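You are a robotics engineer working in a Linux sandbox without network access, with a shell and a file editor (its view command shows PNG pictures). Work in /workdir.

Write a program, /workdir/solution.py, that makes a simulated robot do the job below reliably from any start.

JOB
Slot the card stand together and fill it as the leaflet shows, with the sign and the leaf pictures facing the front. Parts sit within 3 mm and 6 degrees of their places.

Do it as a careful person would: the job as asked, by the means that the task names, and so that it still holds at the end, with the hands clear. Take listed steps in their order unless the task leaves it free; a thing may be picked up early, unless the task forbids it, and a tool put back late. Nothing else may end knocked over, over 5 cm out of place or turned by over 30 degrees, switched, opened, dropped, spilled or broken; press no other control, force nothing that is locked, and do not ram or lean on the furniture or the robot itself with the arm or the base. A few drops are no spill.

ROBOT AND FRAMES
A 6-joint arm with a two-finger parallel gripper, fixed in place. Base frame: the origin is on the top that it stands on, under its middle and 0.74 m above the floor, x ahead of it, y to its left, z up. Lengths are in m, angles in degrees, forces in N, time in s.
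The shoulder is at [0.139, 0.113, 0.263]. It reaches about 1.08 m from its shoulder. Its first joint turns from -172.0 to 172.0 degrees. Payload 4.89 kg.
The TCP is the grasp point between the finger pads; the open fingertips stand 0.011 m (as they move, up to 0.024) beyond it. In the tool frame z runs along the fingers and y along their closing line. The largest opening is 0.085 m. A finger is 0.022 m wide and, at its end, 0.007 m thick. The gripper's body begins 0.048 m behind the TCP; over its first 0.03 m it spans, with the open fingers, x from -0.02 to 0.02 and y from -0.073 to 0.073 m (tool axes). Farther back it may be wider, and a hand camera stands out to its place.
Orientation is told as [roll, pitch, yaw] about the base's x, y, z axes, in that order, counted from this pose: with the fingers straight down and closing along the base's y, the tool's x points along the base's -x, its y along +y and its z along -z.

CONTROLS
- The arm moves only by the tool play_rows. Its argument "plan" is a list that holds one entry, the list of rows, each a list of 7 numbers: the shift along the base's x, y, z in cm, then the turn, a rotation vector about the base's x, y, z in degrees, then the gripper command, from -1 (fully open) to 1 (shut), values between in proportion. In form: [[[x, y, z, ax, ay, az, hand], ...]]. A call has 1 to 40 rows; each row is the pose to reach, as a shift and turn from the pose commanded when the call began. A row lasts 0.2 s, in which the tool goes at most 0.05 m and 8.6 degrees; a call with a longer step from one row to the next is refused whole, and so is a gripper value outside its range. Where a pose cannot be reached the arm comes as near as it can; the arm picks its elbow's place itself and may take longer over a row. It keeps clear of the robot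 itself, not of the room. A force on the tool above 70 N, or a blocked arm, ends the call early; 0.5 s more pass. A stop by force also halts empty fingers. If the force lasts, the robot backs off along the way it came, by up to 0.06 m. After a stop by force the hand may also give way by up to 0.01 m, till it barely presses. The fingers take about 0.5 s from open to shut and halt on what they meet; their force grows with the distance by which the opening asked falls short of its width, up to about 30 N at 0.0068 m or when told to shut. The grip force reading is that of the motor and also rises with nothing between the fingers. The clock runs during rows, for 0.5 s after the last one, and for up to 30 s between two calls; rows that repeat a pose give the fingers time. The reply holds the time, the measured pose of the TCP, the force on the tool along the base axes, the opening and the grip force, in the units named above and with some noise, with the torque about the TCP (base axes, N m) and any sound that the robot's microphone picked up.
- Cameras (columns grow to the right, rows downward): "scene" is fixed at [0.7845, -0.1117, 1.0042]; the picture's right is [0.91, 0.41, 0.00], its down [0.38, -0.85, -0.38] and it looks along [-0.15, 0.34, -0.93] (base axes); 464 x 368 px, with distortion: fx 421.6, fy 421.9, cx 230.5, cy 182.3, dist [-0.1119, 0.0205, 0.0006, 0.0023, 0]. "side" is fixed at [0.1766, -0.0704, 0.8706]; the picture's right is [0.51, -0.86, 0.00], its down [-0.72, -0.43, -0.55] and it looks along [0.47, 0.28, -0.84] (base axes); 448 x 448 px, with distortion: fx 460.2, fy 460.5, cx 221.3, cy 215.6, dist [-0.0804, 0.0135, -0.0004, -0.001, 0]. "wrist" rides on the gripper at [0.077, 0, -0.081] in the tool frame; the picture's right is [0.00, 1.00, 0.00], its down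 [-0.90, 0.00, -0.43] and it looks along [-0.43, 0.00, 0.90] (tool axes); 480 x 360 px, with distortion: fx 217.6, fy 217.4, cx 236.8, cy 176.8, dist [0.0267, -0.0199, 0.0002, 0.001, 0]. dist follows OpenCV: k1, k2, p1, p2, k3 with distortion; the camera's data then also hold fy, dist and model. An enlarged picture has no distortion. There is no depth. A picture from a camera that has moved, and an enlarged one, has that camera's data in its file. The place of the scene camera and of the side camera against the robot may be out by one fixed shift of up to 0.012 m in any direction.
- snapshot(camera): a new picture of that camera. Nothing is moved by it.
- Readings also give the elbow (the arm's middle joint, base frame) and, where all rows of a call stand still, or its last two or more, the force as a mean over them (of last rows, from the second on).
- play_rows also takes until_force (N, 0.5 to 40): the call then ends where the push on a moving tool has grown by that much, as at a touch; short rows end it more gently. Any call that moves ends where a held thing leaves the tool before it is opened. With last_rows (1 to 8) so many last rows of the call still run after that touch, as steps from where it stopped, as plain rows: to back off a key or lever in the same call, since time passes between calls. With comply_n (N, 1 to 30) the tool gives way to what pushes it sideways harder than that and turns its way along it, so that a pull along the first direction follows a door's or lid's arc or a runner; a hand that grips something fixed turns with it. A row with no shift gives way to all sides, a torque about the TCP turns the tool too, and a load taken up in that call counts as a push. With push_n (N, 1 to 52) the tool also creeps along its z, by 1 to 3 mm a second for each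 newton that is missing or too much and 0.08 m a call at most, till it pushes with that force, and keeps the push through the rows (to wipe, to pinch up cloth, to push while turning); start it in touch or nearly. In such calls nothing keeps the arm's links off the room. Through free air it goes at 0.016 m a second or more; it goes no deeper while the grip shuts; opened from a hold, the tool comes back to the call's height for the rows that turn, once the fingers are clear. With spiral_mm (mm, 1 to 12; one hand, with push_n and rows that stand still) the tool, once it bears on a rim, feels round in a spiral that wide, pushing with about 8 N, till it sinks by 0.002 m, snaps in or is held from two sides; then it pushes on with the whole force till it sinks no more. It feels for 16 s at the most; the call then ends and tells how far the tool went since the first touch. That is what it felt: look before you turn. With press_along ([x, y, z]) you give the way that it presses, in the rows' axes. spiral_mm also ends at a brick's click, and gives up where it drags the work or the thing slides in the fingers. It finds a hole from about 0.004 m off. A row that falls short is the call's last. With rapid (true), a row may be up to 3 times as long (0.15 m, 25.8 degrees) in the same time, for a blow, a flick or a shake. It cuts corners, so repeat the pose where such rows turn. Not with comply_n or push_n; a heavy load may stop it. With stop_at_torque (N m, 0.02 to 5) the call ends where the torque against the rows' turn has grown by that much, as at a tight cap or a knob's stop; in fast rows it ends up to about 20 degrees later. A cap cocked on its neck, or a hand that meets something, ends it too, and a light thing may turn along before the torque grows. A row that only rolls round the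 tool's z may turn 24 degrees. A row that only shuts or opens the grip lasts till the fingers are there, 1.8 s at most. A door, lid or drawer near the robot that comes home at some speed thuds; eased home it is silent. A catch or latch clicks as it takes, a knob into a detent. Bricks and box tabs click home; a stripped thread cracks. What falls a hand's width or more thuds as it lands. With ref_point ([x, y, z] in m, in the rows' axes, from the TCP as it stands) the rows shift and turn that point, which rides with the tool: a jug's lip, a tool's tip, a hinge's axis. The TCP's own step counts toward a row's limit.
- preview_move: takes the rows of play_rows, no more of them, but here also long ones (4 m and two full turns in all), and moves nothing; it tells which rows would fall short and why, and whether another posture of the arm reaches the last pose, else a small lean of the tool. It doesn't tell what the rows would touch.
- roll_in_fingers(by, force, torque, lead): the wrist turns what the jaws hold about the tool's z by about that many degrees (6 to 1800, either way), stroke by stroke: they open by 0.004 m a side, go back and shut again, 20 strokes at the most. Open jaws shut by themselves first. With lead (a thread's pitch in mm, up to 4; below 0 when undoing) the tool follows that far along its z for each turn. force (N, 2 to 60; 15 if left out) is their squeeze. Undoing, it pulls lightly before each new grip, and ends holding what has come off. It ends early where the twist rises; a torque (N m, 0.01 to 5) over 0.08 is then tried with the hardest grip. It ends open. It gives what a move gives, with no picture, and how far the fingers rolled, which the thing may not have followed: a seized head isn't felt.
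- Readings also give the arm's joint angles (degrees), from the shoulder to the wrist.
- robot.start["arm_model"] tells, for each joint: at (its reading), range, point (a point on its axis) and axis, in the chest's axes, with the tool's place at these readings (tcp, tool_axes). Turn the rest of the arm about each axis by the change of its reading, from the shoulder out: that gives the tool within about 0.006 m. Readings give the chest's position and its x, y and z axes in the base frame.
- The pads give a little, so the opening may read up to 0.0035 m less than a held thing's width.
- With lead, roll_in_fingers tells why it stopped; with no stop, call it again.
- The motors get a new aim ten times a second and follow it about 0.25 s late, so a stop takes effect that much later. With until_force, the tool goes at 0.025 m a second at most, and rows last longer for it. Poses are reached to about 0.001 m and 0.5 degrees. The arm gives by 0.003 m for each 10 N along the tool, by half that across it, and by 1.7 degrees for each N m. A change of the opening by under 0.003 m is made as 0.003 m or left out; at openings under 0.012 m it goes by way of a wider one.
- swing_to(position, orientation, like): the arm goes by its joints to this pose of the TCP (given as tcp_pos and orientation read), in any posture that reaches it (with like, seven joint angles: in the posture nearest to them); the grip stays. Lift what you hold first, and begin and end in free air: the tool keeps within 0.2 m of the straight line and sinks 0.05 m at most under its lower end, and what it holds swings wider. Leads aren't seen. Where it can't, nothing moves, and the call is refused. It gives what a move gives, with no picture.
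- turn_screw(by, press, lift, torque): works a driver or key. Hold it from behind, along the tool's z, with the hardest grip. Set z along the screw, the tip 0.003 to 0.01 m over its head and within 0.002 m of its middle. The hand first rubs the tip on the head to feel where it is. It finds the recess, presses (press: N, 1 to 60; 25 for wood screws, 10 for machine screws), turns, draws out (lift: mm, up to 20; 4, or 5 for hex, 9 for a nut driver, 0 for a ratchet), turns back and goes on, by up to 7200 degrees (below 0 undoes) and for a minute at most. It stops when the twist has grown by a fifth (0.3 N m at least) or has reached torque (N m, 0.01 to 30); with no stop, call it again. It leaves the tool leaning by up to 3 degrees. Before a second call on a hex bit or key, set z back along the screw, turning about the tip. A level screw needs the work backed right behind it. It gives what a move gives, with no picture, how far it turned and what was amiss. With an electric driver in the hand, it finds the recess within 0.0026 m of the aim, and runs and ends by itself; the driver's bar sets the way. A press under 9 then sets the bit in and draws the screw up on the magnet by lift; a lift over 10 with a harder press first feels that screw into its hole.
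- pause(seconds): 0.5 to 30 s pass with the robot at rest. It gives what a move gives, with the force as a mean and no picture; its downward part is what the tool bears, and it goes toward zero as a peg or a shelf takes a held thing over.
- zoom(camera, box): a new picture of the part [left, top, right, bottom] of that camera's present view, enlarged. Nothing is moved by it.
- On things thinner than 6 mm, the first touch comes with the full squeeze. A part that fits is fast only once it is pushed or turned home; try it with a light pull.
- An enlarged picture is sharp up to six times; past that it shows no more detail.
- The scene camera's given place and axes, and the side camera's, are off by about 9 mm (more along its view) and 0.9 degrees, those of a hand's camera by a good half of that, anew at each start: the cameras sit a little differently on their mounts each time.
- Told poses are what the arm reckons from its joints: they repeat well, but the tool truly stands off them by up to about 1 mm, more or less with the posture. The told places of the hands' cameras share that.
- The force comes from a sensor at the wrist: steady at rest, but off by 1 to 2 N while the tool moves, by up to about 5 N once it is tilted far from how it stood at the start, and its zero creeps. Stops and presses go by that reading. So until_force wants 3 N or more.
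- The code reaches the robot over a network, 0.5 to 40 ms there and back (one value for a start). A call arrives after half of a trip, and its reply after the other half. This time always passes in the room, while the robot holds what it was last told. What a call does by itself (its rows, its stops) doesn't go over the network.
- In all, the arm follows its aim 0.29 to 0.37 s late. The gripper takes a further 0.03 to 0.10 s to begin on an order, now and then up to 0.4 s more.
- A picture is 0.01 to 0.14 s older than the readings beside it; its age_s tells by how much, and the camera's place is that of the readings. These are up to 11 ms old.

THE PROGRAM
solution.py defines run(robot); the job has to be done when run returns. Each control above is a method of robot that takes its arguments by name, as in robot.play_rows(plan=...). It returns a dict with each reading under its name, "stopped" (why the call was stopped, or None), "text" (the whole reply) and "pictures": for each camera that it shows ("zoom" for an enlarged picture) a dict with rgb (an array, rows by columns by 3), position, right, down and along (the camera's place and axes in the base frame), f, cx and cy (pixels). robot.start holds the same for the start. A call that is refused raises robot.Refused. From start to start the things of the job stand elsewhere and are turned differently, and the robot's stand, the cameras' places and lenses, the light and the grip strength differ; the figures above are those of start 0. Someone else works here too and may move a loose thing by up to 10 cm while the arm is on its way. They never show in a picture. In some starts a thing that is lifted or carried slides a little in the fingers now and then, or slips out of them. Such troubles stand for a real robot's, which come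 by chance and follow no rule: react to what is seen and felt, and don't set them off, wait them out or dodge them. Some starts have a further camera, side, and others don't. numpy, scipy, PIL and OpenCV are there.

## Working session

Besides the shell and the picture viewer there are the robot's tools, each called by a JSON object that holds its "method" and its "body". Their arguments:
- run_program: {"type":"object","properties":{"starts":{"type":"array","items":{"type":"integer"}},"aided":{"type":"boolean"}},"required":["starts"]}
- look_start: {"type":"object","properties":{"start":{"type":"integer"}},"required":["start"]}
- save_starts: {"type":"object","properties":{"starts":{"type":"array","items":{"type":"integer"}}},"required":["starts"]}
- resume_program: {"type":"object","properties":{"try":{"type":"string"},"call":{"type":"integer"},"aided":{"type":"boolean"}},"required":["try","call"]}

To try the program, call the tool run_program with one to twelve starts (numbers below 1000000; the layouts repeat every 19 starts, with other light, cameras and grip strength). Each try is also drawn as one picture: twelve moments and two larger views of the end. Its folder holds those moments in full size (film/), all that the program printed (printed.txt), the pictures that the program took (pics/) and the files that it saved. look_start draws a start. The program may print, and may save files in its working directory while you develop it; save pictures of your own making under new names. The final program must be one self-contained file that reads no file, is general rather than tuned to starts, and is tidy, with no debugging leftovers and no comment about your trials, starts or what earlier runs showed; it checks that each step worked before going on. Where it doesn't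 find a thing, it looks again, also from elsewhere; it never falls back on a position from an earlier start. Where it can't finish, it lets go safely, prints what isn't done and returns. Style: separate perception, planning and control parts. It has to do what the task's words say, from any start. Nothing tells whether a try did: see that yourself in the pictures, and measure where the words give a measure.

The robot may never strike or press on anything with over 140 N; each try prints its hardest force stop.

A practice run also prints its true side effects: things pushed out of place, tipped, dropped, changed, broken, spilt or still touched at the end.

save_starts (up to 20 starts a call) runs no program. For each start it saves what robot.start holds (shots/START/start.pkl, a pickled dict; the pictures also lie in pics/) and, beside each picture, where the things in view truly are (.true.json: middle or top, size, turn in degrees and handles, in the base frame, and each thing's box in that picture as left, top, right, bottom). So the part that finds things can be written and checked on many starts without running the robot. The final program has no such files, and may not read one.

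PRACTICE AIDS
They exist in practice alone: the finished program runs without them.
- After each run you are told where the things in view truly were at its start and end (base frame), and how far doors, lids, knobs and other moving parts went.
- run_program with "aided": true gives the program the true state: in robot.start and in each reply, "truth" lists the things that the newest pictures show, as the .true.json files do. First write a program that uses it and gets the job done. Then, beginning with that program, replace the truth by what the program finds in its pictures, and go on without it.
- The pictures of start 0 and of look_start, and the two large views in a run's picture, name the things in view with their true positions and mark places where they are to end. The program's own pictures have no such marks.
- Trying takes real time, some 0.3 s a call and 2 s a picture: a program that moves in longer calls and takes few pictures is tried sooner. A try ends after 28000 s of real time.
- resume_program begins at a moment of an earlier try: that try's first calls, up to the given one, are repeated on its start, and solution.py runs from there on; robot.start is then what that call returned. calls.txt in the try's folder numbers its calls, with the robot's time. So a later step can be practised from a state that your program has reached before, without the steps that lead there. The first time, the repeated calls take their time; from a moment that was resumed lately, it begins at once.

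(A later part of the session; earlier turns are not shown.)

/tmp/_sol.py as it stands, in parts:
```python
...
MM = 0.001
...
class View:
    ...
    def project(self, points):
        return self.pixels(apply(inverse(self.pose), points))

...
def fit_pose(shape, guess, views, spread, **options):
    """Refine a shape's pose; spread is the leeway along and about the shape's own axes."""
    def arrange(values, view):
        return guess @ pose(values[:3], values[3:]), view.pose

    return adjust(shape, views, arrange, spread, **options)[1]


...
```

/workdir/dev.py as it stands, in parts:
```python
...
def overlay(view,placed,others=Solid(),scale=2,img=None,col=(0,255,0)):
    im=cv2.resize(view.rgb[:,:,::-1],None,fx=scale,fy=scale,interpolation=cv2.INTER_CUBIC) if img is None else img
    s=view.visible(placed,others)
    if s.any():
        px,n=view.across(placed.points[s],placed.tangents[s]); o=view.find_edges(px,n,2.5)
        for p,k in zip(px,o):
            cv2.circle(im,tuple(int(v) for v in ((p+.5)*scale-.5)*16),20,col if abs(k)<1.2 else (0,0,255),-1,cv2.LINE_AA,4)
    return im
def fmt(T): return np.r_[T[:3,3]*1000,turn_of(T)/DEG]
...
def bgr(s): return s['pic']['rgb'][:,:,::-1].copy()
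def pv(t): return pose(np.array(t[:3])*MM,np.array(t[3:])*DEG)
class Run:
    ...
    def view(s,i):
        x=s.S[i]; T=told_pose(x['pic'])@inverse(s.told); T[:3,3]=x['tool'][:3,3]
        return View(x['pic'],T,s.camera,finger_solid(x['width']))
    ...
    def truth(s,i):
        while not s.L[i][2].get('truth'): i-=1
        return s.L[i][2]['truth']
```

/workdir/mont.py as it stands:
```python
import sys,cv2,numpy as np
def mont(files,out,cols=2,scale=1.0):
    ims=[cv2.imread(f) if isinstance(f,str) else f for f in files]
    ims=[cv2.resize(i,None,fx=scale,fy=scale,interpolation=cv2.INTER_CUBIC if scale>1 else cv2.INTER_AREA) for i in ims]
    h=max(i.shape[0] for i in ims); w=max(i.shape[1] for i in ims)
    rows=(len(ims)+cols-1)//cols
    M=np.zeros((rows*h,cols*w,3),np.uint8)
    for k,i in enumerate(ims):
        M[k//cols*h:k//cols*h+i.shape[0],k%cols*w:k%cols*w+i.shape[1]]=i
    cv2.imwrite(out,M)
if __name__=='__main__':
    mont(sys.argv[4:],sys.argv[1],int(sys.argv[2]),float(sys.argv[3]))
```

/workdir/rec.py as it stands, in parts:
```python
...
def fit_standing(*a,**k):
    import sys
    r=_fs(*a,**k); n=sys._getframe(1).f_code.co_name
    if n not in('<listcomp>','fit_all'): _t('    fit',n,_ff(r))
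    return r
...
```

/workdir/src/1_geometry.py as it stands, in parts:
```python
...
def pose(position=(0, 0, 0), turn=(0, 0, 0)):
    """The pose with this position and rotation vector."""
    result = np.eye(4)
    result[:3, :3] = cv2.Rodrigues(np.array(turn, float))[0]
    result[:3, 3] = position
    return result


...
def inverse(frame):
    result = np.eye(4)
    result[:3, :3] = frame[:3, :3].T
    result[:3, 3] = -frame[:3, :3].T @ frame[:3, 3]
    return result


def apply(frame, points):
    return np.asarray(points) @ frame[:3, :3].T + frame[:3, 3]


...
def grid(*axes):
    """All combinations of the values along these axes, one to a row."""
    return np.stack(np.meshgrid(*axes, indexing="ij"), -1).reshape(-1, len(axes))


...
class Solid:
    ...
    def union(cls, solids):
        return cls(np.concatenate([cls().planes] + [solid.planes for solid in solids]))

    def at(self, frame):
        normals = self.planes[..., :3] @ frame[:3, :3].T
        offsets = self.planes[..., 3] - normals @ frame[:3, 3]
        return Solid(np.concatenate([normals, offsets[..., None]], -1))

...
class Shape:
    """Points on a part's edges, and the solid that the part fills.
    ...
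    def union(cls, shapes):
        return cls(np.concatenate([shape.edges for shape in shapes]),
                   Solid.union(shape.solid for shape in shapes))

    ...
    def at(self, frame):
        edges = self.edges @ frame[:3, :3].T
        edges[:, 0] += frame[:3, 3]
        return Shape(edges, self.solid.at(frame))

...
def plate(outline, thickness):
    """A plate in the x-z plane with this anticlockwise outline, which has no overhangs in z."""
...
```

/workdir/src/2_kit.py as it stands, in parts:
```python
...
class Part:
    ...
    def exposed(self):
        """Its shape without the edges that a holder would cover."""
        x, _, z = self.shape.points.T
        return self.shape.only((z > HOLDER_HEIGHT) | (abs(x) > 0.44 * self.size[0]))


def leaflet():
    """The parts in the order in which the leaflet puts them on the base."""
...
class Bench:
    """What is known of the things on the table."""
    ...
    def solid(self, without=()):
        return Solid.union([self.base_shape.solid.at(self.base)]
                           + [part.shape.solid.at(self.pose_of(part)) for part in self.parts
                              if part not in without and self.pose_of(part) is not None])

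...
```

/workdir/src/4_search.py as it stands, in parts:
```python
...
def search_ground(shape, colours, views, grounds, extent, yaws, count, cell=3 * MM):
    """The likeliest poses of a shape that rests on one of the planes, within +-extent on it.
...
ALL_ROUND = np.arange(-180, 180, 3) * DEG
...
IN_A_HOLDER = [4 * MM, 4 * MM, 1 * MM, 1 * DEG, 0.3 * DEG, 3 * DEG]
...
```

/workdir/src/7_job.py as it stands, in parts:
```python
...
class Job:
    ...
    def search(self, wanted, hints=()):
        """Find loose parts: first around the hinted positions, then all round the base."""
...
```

```bash
cd /workdir && grep -A14 "== yellow" runs/013_start22/trace.txt | cut -c1-150; echo; grep -A9 "== yellow" runs/013_start12/trace.txt | cut -c1-150; echo; grep -B3 -m1 RAISED runs/013_start19/trace.txt | cut -c1-200;  grep -B7 -m1 RAISED runs/013_start24/trace.txt | cut -c1-200; python - <<'E'
from dev import *
import re
for run,ids in (('013_start22',None),):
    R=Run(run); i=int(re.search(r'\[(\d+)\] == yellow',R.trace)[1])
    for k in range(i+6,i+22):
        n,a,r=R.L[k]
        print(k,n[:4],a.get('until_force'),r.get('tcp_pos'),r.get('orientation'),r.get('force'),r.get('width'),(r.get('stopped') or '')[:20],[(x['centre'],x['tilt']) for x in r.get('truth') or [] if 'yellow' in x['name']] if n=='zoom' else '')
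E
```

```text
[187] == yellow card box [-8.  0. 85.] 8
[189]     fit pick 1.00/104/25
[194]   picked w 0.0149 [ 0.16 -0.58 -1.13 -0.87 -0.02 -0.39]
[196]   stand 0 0.91/527/19 [ 0.12 -0.17  0.34 -0.02  0.06 -0.03]
[199]   held 0.91/78/21 2 [ 1.36  0.08 -3.34  0.05  0.13 -0.3 ]
[200]   stand 0 0.88/541/19 [-0.11  0.16 -0.35  0.02  0.03 -0.03]
[211] insert RAISED Setback("the yellow card box didn't go in")
[211] install RAISED Setback("the yellow card box didn't go in")
[213]   stand 0 0.90/525/19 [ 0.23 -0.28  0.1  -0.03 -0.07  0.05]
[216]   held 0.91/80/22 2 [-0.17 -0.03 -0.18 -0.03  0.2   0.18]
[217]   stand 0 0.88/543/18 [ 0.08  0.01  0.38  0.06 -0.09  0.01]
[228] insert RAISED Setback("the yellow card box didn't go in")
[228] install RAISED Setback("the yellow card box didn't go in")
[230]   stand 0 0.92/544/20 [-0.28  0.1  -0.29 -0.02 -0.09 -0.07]
[233]   held 0.91/81/22 2 [-0.08 -0.02 -0.22 -0.01  0.19  0.03]

[218] == yellow card box [-8.  0. 85.] 8
[220]     fit pick 1.00/104/25
[225]   picked w 0.0149 [-0.32 -0.25 -0.5  -0.67 -0.05 -0.28]
[227]   stand 0 0.89/524/19 [ 0.19 -0.23 -0.03 -0.14 -0.02  0.  ]
[230]   held 0.91/78/20 2 [ 0.96  0.28 -2.25 -0.04  0.12  0.16]
[231]   stand 0 0.84/511/17 [-0.04  0.16  0.02 -0.14 -0.03 -0.02]
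[242] insert RAISED Setback("the yellow card box didn't go in")
[242] install RAISED Setback("the yellow card box didn't go in")
[244]   stand 0 0.88/523/18 [-0.42 -0.2   0.05 -0.18 -0.1   0.  ]
[247]   held 0.91/78/22 2 [-0.24  0.04  0.    0.05  0.27 -0.34]

[17] find_parts [('rig', -190, -19, 90), ('lef', -135, -19, 90), ('sig', -295, -145, 0), ('pla', -295, -85, 0), ('pla', -296, -25, 0), ('pla', -296, 35, 0)]
[21] find_parts [('red', 305, -95, 0), ('yel', 164, 35, 0), ('gre', 165, -95, 0), ('pur', 304, 34, 0)]
[25] find_parts []
[26] survey RAISED Setback('the arm fell short of its goal')
[9]   stand 0.04 1.00/188/19 [-0.06 -0.4   0.21  0.24  0.48  0.13]
[11]   stand 0.04 1.00/172/19 [-0.09  1.11  0.53  0.28  0.24 -0.03]
[13]   stand 0.04 1.00/188/19 [-0.82  0.06  0.07  0.37  0.19  0.09]
[13] calibrate [ 76.1  -0.6 -79.2] [ 629.46 -321.95    8.68    0.      0.    -44.9 ] 1.00/924/18
[17] find_parts [('rig', -135, -23, 90), ('lef', -190, -23, 90), ('sig', -295, -149, 0), ('pla', -295, -89, 0), ('pla', -295, -29, 0), ('pla', -295, 31, 0)]
[21] find_parts [('red', 305, -93, 0), ('yel', 165, 38, 0), ('gre', 165, -93, -1), ('pur', 305, 37, 1)]
[25] find_parts []
[26] survey RAISED Setback('the arm fell short of its goal')
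193 play None [0.9166, 0.2663, 0.0937] [0.2, -7.8, 0.5] [-1.2, 0.1, 1.4] 0.0149  
194 play None [0.9163, 0.2662, 0.1172] [0.1, -7.8, 0.5] [-0.5, 0.2, -0.6] 0.0149  
195 play None [0.7517, 0.2244, 0.3005] [0.2, -8.0, -0.5] [-0.7, 0.2, -0.1] 0.0149  
196 zoom None None None None None  [([0.76, 0.224, 0.255], 0)]
197 play None [0.7517, 0.2234, 0.2602] [-0.3, -8.0, 0.0] [-0.7, 0.0, -0.2] 0.0149  
198 zoom None None None None None  [([0.76, 0.223, 0.215], 0)]
199 zoom None None None None None  [([0.76, 0.223, 0.215], 0)]
200 zoom None None None None None  [([0.76, 0.223, 0.215], 0)]
201 play 8 [0.7505, 0.223, 0.2406] [-0.3, -8.0, 0.0] [-0.3, 0.2, 0.4] 0.0149  
202 play 8 [0.7497, 0.2237, 0.2354] [0.2, -7.8, 0.4] [-0.6, 0.2, -0.1] 0.0149  
203 play 8 [0.7497, 0.2237, 0.2325] [-0.1, -8.5, 0.0] [-0.7, 0.1, -0.1] 0.0149  
204 play 8 [0.7502, 0.2226, 0.2311] [0.2, -7.8, 0.4] [-0.7, 0.1, 0.2] 0.0149  
205 play 10 [0.7506, 0.2235, 0.1846] [-0.3, -7.9, 0.0] [-1.4, -0.2, 7.6] 0.0149  
206 play 16 [0.7503, 0.2236, 0.1845] [0.0, -8.1, 0.4] [-0.8, -1.6, 16.0] 0.0149  
207 play 8 [0.7516, 0.2239, 0.1848] [-0.1, -8.1, 0.0] [-1.8, -0.7, 10.5] 0.0149  
208 play 10 [0.7529, 0.224, 0.1847] [0.0, -8.1, -0.1] [-2.0, -0.2, 18.0] 0.0149  
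```

```bash
cd /workdir && cat > t22.py <<'E'
from dev import *
ims=[]
for run in ('013_start19','013_start24'):
    R=Run(run); b=Bench(); b.base=R.base; p=b.parts[3]; vs=[R.view(15),R.view(17)]; near=b.base@pose([-.24,-.02,0])
    g=search_ground(p.exposed,['wood'],vs,[near],(.2,.2),ALL_ROUND[abs(ALL_ROUND)<=np.pi/2],12)
    print([fmt(inverse(b.base)@x)[[0,1,5]].round().astype(int).tolist() for x in g])
    T=b.base@pv([-295,92,0,0,0,0]); f=fit_standing(p.exposed,T,vs,IN_A_HOLDER,b.solid(),p.rounding); print(fmt(inverse(b.base)@f.pose),f.support,f.count)
    ims+=[overlay(v,p.exposed.at(f.pose),scale=1.3) for v in vs]
mont(ims,'pics/o.png',2)
E
python t22.py
```

```text
[[-294, -29, 0], [-291, -149, 0], [-294, 31, 0], [-294, -89, 0], [-39, 37, -3], [-186, 142, 6], [-48, 46, -18], [-39, 31, -24], [-165, 112, 0], [-39, 25, -9], [-54, 37, -3], [-246, -29, 0]]
[-295.01   91.24   -0.02   -0.53   -0.03    0.15] 0.7449252136752135 167
[[-294, -29, 0], [-294, -89, 0], [-39, -65, -3], [-39, 37, -3], [-45, 4, -3], [-291, -149, 0], [-297, 31, 0], [-39, 28, -24], [-39, -29, -3], [-39, -11, -3], [-414, -41, -87], [-48, 49, -12]]
[-295.38   91.85   -0.07   -0.58    0.04    0.13] 0.7524621212121214 175
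```

View /workdir/pics/o.png

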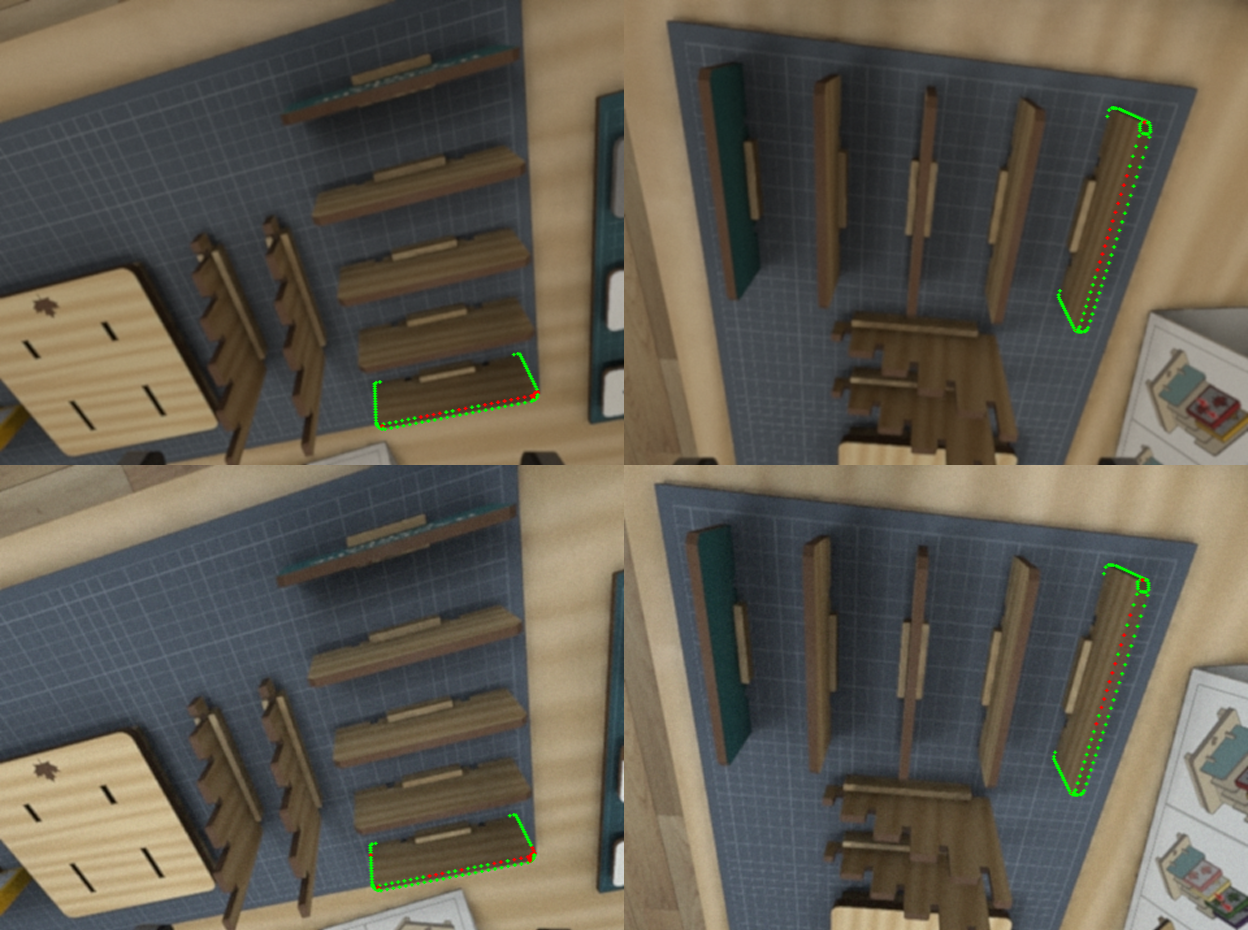

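```bash
cd /workdir && cat > t23.py <<'E'
from dev import *
import re
ims=[]
for run in ('013_start13','013_start15'):
    R=Run(run); i=int(re.findall(r'\[(\d+)\]    STOP',R.trace)[-1]); ks=[k for k in R.S if k>i]; print(run,i,ks[:6])
    print([x for x in R.truth(ks[0]) if x['tilt']>5])
    ims.append(bgr(R.S[ks[2] if run[-2:]=='13' else ks[0]]))
R=Run('013_start20'); P=leaflet(); F=[]
for (x,y) in ((305,-94),(165,36),(165,-94),(305,36)):
  for i in (19,):
    v=R.view(i); T=R.base@pv([x,y,0,0,0,0]); g=grid(np.arange(78,0,-.45)*MM,[-7.5*MM],np.arange(-54,54,.45)*MM)[:,::-1]
    px=v.project(apply(T,g)).reshape(174,240,2).astype(np.float32); F.append(cv2.remap(v.rgb[:,:,::-1],px,None,cv2.INTER_CUBIC))
ims.append(np.vstack([np.hstack(F[:2]),np.hstack(F[2:])]))
mont(ims,'pics/o.png',3)
E
python t23.py
```

```text
013_start13 50 [54, 56, 58, 60, 62, 64]
[{'name': 'stepped side', 'centre': [0.743, 0.233, 0.042], 'size': [0.006, 0.13, 0.132], 'yaw': -88.0, 'tilt': 90, 'foot_top_z': [0.039, 0.045]}]
013_start15 92 [96, 98, 100, 102, 104, 106]
[{'name': 'plain rail', 'centre': [0.467, 0.158, 0.026], 'size': [0.136, 0.006, 0.06], 'yaw': 0.0, 'tilt': 90, 'foot_top_z': [0.023, 0.029]}]
```

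View /workdir/pics/o.png

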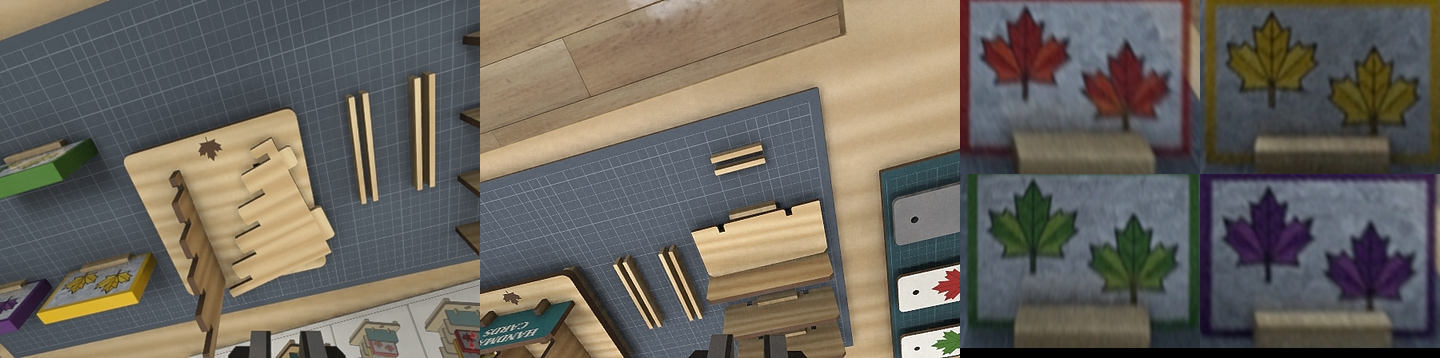

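```bash
cd /workdir && cat > t24.py <<'E'
from dev import *
def battens(L,W,gapw,H):
    s=plate([(-L/2,0),(L/2,0),(L/2,H),(-L/2,H)],W)
    return Shape.union([s.at(pose([0,k*(gapw+W)/2,0])) for k in(-1,1)])
def fit(run,ids,T,x):
    R=Run(run); vs=[R.view(i) for i in ids]; T=R.base@pv(T); x=np.array(x,float)
    def f(x):
        r=fit_pose(battens(*x*MM),T,vs,[6*MM,2*MM,.2*MM,.001,.001,.02],reaches=(4*MM,1.5*MM)); return r.merit+r.count/50,r
    best,r=f(x)
    for st in (2,1,.5):
        ch=True
        while ch:
            ch=False
            for k in range(4):
                for s in(-1,1,-2,2):
                    y=x.copy(); y[k]+=s*st*(2 if k==0 else 1)
                    if y.min()<2: continue
                    b,q=f(y)
                    if b>best: best,r,x,ch=b,q,y,True
    print(x,fmt(inverse(T)@r.pose),round(r.support,2),r.count)
fit('013_start15',[96,98,100,102],[-295,-149,0,0,0,0],[52,6,7,14])
fit('013_start15',[96,98,100,102],[-135,-23,0,0,0,90],[90,6,7,16])
R=Run('013_start20'); import re
i=int(re.search(r'\[(\d+)\] == purple',R.trace)[1]); j=int(re.search(r'\[(\d+)\] == green',R.trace)[1])
fit('013_start20',[i+2,j+2,19,21],[305,-94,0,0,0,0],[64,6,16,18]) if 0 else fit('013_start20',[i+2],[305,-94,0,0,0,0],[64,6,16,18])
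fit('013_start20',[j+2],[165,36,0,0,0,0],[64,6,16,18])
E
python t24.py
```

```text
[44.   4.5  7.  14.5] [ 1.6   2.06 -0.02 -0.03  0.    0.06] 0.81 252
[101.    5.5   6.   17. ] [ 1.55  0.98  0.59  0.03  0.01 -0.25] 0.75 430
[66.  4. 14. 18.] [ 4.5  -2.65  0.02  0.   -0.   -0.12] 0.67 14
[60.  4. 20. 14.] [ 0.5   2.64  0.02 -0.   -0.    0.41] 0.93 14
```

```bash
cd /workdir && cat > t25.py <<'E'
from dev import *
def rect(R,i,T,z):
    v=R.view(i); T=R.base@pv(T); g=grid(np.arange(-25,25,.2)*MM,np.arange(-60,60,.2)*MM,[z*MM])[:,[1,0,2]]
    im=cv2.remap(v.rgb[:,:,::-1],v.project(apply(T,g)).reshape(250,600,2).astype(np.float32),None,cv2.INTER_CUBIC)
    for x in range(0,600,50): cv2.line(im,(x,0),(x,250 if x==300 else 40),(0,255,0),1)
    for y in range(0,250,25): cv2.line(im,(0,y),(600 if y==125 else 70,y),(0,255,0),1)
    return im
R=Run('013_start15'); S=Run('013_start20')
ims=[rect(R,96,[-295,-149,0,0,0,0],14),rect(R,98,[-295,-149,0,0,0,0],14),rect(R,96,[-135,-23,0,0,0,90],18),rect(R,98,[-135,-23,0,0,0,90],18),rect(S,19,[165,-94,0,0,0,0],18),rect(S,21,[165,-94,0,0,0,0],18)]
mont(ims,'pics/o.png',2)
E
python t25.py
```

```text
(no output)
```

View /workdir/pics/o.png

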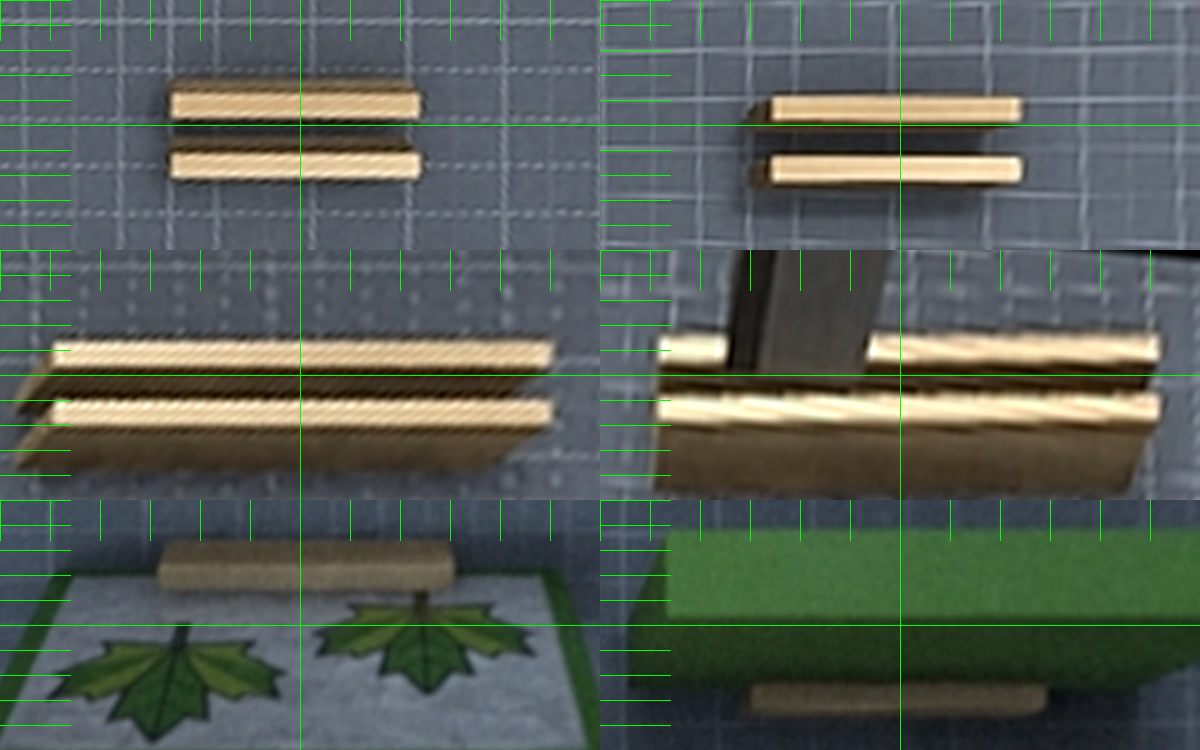

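```bash
cd /workdir; ls; wc -l src/*.py; cat build.sh; cat src/0_head.py src/1_geometry.py src/2_kit.py
```

```text
__pycache__
build.sh
cal1.py
cal2.py
cal3.py
dev.py
devfit.py
explib.py
he0.npy
heldset.py
mont.py
pics
r1.py
rec.py
runs
shots
solution.py
src
start0
t1.py
t10.py
t11.py
t12.py
t13.py
t14.py
t15.py
t16.py
t17.py
t18.py
t19.py
t2.py
t20.py
t21.py
t22.py
t23.py
t24.py
t25.py
t3.py
t4.py
t5.py
t6.py
t7.py
t8.py
t9.py
x1.py
   21 src/0_head.py
  182 src/1_geometry.py
  201 src/2_kit.py
  241 src/3_view.py
  269 src/4_search.py
  130 src/5_plan.py
  101 src/6_control.py
  241 src/7_job.py
 1386 total
#!/bin/bash
cd /workdir; cat src/[0-9]*.py "$@" > solution.py; python -m py_compile solution.py && wc -l solution.py
"""Slot the card stand together and fill it as its leaflet shows.

Perception fits polyhedral models of the parts to edges in the pictures, planning picks grasps
and paths that the arm reaches without touching anything, and control plays them with force
guards. Lengths are in metres and angles in radians unless a name says otherwise; a pose is a
4 x 4 matrix.
"""
import itertools
from dataclasses import dataclass, replace
from functools import cached_property

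import cv2
import numpy as np
from scipy.ndimage import gaussian_filter1d
from scipy.optimize import least_squares
from scipy.spatial import ConvexHull
from scipy.spatial.transform import Rotation

MM = 0.001
DEG = np.pi / 180


# ======================================================================================
# Geometry
# ======================================================================================

def pose(position=(0, 0, 0), turn=(0, 0, 0)):
    """The pose with this position and rotation vector."""
    result = np.eye(4)
    result[:3, :3] = cv2.Rodrigues(np.array(turn, float))[0]
    result[:3, 3] = position
    return result


def shifted(frame, shift):
    """A pose moved along the axes that it is given in."""
    return pose(shift) @ frame


def raised(frame, height):
    return shifted(frame, [0, 0, height])


def inverse(frame):
    result = np.eye(4)
    result[:3, :3] = frame[:3, :3].T
    result[:3, 3] = -frame[:3, :3].T @ frame[:3, 3]
    return result


def apply(frame, points):
    return np.asarray(points) @ frame[:3, :3].T + frame[:3, 3]


def turn_of(frame):
    return Rotation.from_matrix(frame[:3, :3]).as_rotvec()


def yaw_of(frame):
    return np.arctan2(frame[1, 0], frame[0, 0])


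def levelled(frame):
    return pose(frame[:3, 3], [0, 0, yaw_of(frame)])


def gap(first, second):
    """Distance and angle between two poses."""
    change = inverse(first) @ second
    return np.linalg.norm(change[:3, 3]), np.linalg.norm(turn_of(change))


def blend(first, second, share):
    """The pose that share of the way from one pose to another."""
    result = pose(turn=share * turn_of(second @ inverse(first))) @ first
    result[:3, 3] = first[:3, 3] + share * (second[:3, 3] - first[:3, 3])
    return result


def unit(vectors):
    return vectors / np.maximum(np.linalg.norm(vectors, axis=-1, keepdims=True), 1e-12)


def grid(*axes):
    """All combinations of the values along these axes, one to a row."""
    return np.stack(np.meshgrid(*axes, indexing="ij"), -1).reshape(-1, len(axes))


def steps(reach, step):
    """Evenly spaced values from -reach to reach, zero among them."""
    count = int(round(reach / step))
    return step * np.arange(-count, count + 1)


class Solid:
    """A union of convex pieces, each a set of half spaces (normal, offset)."""
    PLANES = 12

    def __init__(self, planes=None):
        self.planes = np.zeros((0, self.PLANES, 4)) if planes is None else planes

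    @classmethod
    def hull(cls, points):
        planes = np.unique(ConvexHull(points).equations.round(7), axis=0)
        return cls(np.resize(planes, (cls.PLANES, 4))[None])

    @classmethod
    def box(cls, low, high):
        return cls.hull(grid(*zip(low, high)))

    @classmethod
    def union(cls, solids):
        return cls(np.concatenate([cls().planes] + [solid.planes for solid in solids]))

    def at(self, frame):
        normals = self.planes[..., :3] @ frame[:3, :3].T
        offsets = self.planes[..., 3] - normals @ frame[:3, 3]
        return Solid(np.concatenate([normals, offsets[..., None]], -1))

    def heights(self, points):
        """How far each point lies outside each plane of each piece."""
        return np.tensordot(points, self.planes[..., :3], (-1, -1)) + self.planes[..., 3]

    def clearance(self, points):
        """A lower bound on each point's distance from the solid; negative inside it."""
        return self.heights(points).max(-1).min(-1, initial=np.inf)

    def hides(self, points, eye):
        """Which points have the solid between them and the eye."""
        start, end = self.heights(points), self.heights(eye)
        crossing = start / np.where(abs(start - end) < 1e-12, 1e-12, start - end)
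        enters = np.where(start > 0, np.where(end > 0, 2, crossing), 0).max(-1)
        leaves = np.where((start <= 0) & (end > 0), crossing, 1).min(-1)
        return (enters < leaves).any(-1)


class Shape:
    """Points on a part's edges, and the solid that the part fills.

    For each point, `edges` holds its place, the edge's direction, the normals of the two faces
    that meet there, and the vectors that span these two faces.
    """

    def __init__(self, edges, solid):
        self.edges, self.solid = edges, solid
        self.points, self.tangents = edges[:, 0], edges[:, 1]
        self.normals, self.spans = edges[:, 2:4], edges[:, 4:6]

    @classmethod
    def union(cls, shapes):
        return cls(np.concatenate([shape.edges for shape in shapes]),
                   Solid.union(shape.solid for shape in shapes))

    @property
    def directions(self):
        """The axis that each point's edge runs most nearly along."""
        return abs(self.tangents).argmax(1)

    def at(self, frame):
        edges = self.edges @ frame[:3, :3].T
        edges[:, 0] += frame[:3, 3]
        return Shape(edges, self.solid.at(frame))

    def only(self, chosen):
        return Shape(self.edges[chosen], self.solid)


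def edge_points(start, end, normals, spans):
    """Rows of Shape.edges along one straight edge."""
    length = np.linalg.norm(end - start)
    count = int(np.clip(length / (3.5 * MM), 4, 24)) if length > 4 * MM else 0
    rim = 1.5 * MM / length
    return [[start + share * (end - start), unit(end - start), *normals, *spans]
            for share in np.linspace(rim, 1 - rim, count)]


def plate(outline, thickness):
    """A plate in the x-z plane with this anticlockwise outline, which has no overhangs in z."""
    corners = np.array([[x, 0, z] for x, z in outline], float)
    across = np.array([0, thickness, 0])
    runs = np.roll(corners, -1, 0) - corners
    outward = unit(np.cross([0, 1, 0], runs))
    edges = []
    for i, corner in enumerate(corners):
        for face in (-1, 1):
            start = corner + face * across / 2
            edges += edge_points(start, start + runs[i], [outward[i], face * unit(across)],
                                 [-face * across, -10 * MM * outward[i]])
        if np.cross(runs[i - 1], runs[i])[1] < 0:
            edges += edge_points(corner - across / 2, corner + across / 2,
                                 [outward[i - 1], outward[i]], [-runs[i - 1], runs[i]])
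    cuts = np.unique(corners[abs(runs[:, 0]) < 1e-9, 0].round(7))
    pieces = []
    for left, right in zip(cuts, cuts[1:]):
        column = []
        for corner, run in zip(corners, runs):
            low, high = sorted([corner[0], corner[0] + run[0]])
            if min(high, right) - max(low, left) > 1e-6:
                column += [corner + run * (x - corner[0]) / run[0]
                           for x in (max(low, left), min(high, right))]
        pieces.append(Solid.hull(np.vstack([column - across / 2, column + across / 2])))
    return Shape(np.array(edges), Solid.union(pieces))


# ======================================================================================
# The kit and its leaflet
# ======================================================================================
# A part's own frame lies at the middle of its foot with z up. Sides, rails and boxes run along
# their x; a side rises toward +x, and the front of the base, a rail or a box is at -y.

PLY = 6 * MM
BASE_WIDTH, BASE_DEPTH, BASE_HEIGHT = 160 * MM, 163 * MM, 30 * MM
SLOT_WIDTH = 6.5 * MM
SLOT_PLAY = 0.35 * MM
SIDE_OFFSET, SIDE_SETBACK = 36 * MM, 7 * MM
SIDE_LENGTH, SIDE_HEIGHT = 130 * MM, 132 * MM
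TABS = ((-51.5 * MM, -33.5 * MM), (13.5 * MM, 49.5 * MM))
TAB_DEPTH = 11 * MM
FIRST_NOTCH, STEP_RUN, STEP_RISE = -53 * MM, 26 * MM, 20 * MM
NOTCH_FLOOR, NOTCH_DEPTH, NOTCH_WIDTH = 20 * MM, 12 * MM, 6.7 * MM
LEAD_IN = 1.5 * MM
RAIL_LENGTH, RAIL_HEIGHT, RAIL_CORNER, RAIL_NOTCH = 136 * MM, 60 * MM, 5 * MM, 8 * MM
BOX_LENGTH, BOX_THICKNESS, BOX_HEIGHT = 108 * MM, 15 * MM, 78 * MM
HOLDER_HEIGHT = 16 * MM


def base_shape():
    up = np.array([0, 0, 1.0])
    half = np.array([BASE_WIDTH / 2, BASE_DEPTH / 2])
    rims = [(-half, half, 9 * MM, 1)]
    for x, (front, back) in itertools.product((-SIDE_OFFSET, SIDE_OFFSET), TABS):
        rims.append(([x - SLOT_WIDTH / 2, SIDE_SETBACK + front - SLOT_PLAY],
                     [x + SLOT_WIDTH / 2, SIDE_SETBACK + back + SLOT_PLAY], 0, -1))
    edges = []
    for low, high, rounding, outside in rims:
        corners = np.array([[low[0], low[1], BASE_HEIGHT], [high[0], low[1], BASE_HEIGHT],
                            [high[0], high[1], BASE_HEIGHT], [low[0], high[1], BASE_HEIGHT]])
        for start, end in zip(corners, np.roll(corners, -1, 0)):
            along = unit(end - start)
            wall = outside * np.cross(along, up)
            edges += edge_points(start + rounding * along, end - rounding * along,
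                                 [up, wall], [-20 * MM * wall, -20 * MM * up])
    return Shape(np.array(edges), Solid.box([*-half, 0], [*half, BASE_HEIGHT]))


def side_shape():
    end = SIDE_LENGTH / 2
    outline = [(-end, TAB_DEPTH)]
    for front, back in TABS:
        outline += [(front, TAB_DEPTH), (front, 0), (back, 0), (back, TAB_DEPTH)]
    outline += [(end, TAB_DEPTH), (end, SIDE_HEIGHT)]
    for level in range(4, -1, -1):
        front = FIRST_NOTCH + level * STEP_RUN - NOTCH_WIDTH / 2
        back = front + NOTCH_WIDTH
        floor = NOTCH_FLOOR + level * STEP_RISE
        low, high = floor + NOTCH_DEPTH, floor + NOTCH_DEPTH + STEP_RISE
        outline += [(back + LEAD_IN, high), (back, high - LEAD_IN), (back, floor),
                    (front, floor), (front, low - LEAD_IN), (front - LEAD_IN, low)]
    return plate(outline + [(-end, NOTCH_FLOOR + NOTCH_DEPTH)], PLY)


def rail_shape():
    end = RAIL_LENGTH / 2
    outline = [(-end, 0)]
    for middle in (-SIDE_OFFSET, SIDE_OFFSET):
        left, right = middle - NOTCH_WIDTH / 2, middle + NOTCH_WIDTH / 2
        outline += [(left, 0), (left, RAIL_NOTCH), (right, RAIL_NOTCH), (right, 0)]
    outline += [(end, 0), (end, RAIL_HEIGHT - RAIL_CORNER), (end - RAIL_CORNER, RAIL_HEIGHT),
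                (RAIL_CORNER - end, RAIL_HEIGHT), (-end, RAIL_HEIGHT - RAIL_CORNER)]
    return plate(outline, PLY)


def box_shape():
    end = BOX_LENGTH / 2
    return plate([(-end, 0), (end, 0), (end, BOX_HEIGHT), (-end, BOX_HEIGHT)], BOX_THICKNESS)


@dataclass(eq=False)
class Part:
    """A part of the kit, with what is known of its whereabouts."""
    name: str
    shape: Shape
    colour: str
    seat: np.ndarray  # its place on the finished stand, in the base's frame
    entry: float  # how far above that place it may first meet the stand
    pinch: tuple  # x and z of the point on its faces that the fingertips go down to
    rounding: float = 0.15 * MM  # how far its edges may seem to lie from its shape's
    pose: np.ndarray = None

    @property
    def size(self):
        return np.ptp(self.shape.points, axis=0)

    @property
    def printed(self):
        return self.colour != "wood"

    @property
    def slotted(self):
        return self.size[1] < SLOT_WIDTH

    @property
    def symmetric(self):
        return self.pinch[0] == 0

    @property
    def exposed(self):
        """Its shape without the edges that a holder would cover."""
        x, _, z = self.shape.points.T
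        return self.shape.only((z > HOLDER_HEIGHT) | (abs(x) > 0.44 * self.size[0]))


def leaflet():
    """The parts in the order in which the leaflet puts them on the base."""
    side, rail, box = side_shape(), rail_shape(), box_shape()
    foot = BASE_HEIGHT - TAB_DEPTH

    def notch(level):
        return np.array([0, SIDE_SETBACK + FIRST_NOTCH + level * STEP_RUN, foot + NOTCH_FLOOR + level * STEP_RISE])

    parts = [Part(f"{name} stepped side", side, "wood", pose([x, SIDE_SETBACK, foot], [0, 0, 90 * DEG]),
                  TAB_DEPTH, (10 * MM, 58 * MM))
             for name, x in (("right", SIDE_OFFSET), ("left", -SIDE_OFFSET))]
    parts += [Part(f"plain rail {level}" if level else "sign rail", rail, "wood" if level else "teal",
                   pose(notch(level) - [0, 0, RAIL_NOTCH]), NOTCH_DEPTH + STEP_RISE, (0, RAIL_HEIGHT - 20 * MM))
              for level in range(5)]
    parts += [Part(f"{colour} card box", box, colour,
                   pose(notch(level) + [0, STEP_RUN / 2, NOTCH_DEPTH + STEP_RISE]),
                   RAIL_HEIGHT - RAIL_NOTCH - NOTCH_DEPTH, (0, BOX_HEIGHT - 18 * MM), 0.4 * MM)
              for level, colour in enumerate(("red", "yellow", "green", "purple"))]
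    return parts


class Bench:
    """What is known of the things on the table."""

    def __init__(self):
        self.base_shape = base_shape()
        self.base = None
        self.parts = leaflet()
        self.placed = []

    def pose_of(self, part):
        return self.base @ part.seat if part in self.placed else part.pose

    def frame(self):
        """The base with the slotted parts on it so far, in the base's frame."""
        return Shape.union([self.base_shape] + [part.shape.at(part.seat) for part in self.placed if part.slotted])

    def stand(self):
        """The same with the boxes on it as well, which hide some of its edges."""
        frame = self.frame()
        boxes = [part.shape.solid.at(part.seat) for part in self.placed if not part.slotted]
        return Shape(frame.edges, Solid.union([frame.solid] + boxes))

    def solid(self, without=()):
        return Solid.union([self.base_shape.solid.at(self.base)]
                           + [part.shape.solid.at(self.pose_of(part)) for part in self.parts
                              if part not in without and self.pose_of(part) is not None])

    def top(self):
        """The height of the tallest thing that the kit puts in the hand's way."""
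        return self.base[2, 3] + max([SIDE_HEIGHT] + [part.seat[2, 3] + part.size[2] for part in self.placed])


# ======================================================================================
# The hand
# ======================================================================================

FULL_OPENING, FINGER_WIDTH = 85 * MM, 22 * MM
FINGERS_DOWN = np.diag([-1.0, 1, -1, 1])
CAMERA_PLACE, CAMERA_SLANT = np.array([77, 0, -81]) * MM, 25.5 * DEG


def fingertip(opening):
    """How far the fingertips stand beyond the TCP."""
    return 24 * MM - 13 * MM * (opening / FULL_OPENING) ** 2.6


def finger_hulls(opening):
    """Corner points of the fingers' convex pieces in the tool frame."""
    def band(half_width, inner, outer, *heights):
        return MM * grid([-half_width, half_width], [inner, outer], heights)

    pad, tip = opening / 2 / MM, fingertip(opening) / MM
    pieces = [band(11.5, pad, pad + 8, tip - 38, tip),
              band(8, pad + 7, pad + 15, tip - 42, tip - 9),
              np.vstack([band(14, pad + 7, pad + 28, tip - 39), band(14, 52, 66 + pad / 5, -55)]),
              np.vstack([band(20, pad + 3, pad + 21, tip - 42), band(20, 5, 22, -70)])]
    return [piece * [1, side, 1] for piece in pieces for side in (-1, 1)]


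def finger_solid(opening):
    return Solid.union(Solid.hull(piece) for piece in finger_hulls(opening))



def pinched(held):
    """A part's pose in the tool's frame once the pads have squared it up and centred it."""
    axis = held[:3, abs(held[1, :3]).argmax()]
    result = held.copy()
    result[:3, :3] = pose(turn=np.cross(axis * np.sign(axis[1]), [0, 1, 0]))[:3, :3] @ held[:3, :3]
    result[1, 3] = 0
    return result
```

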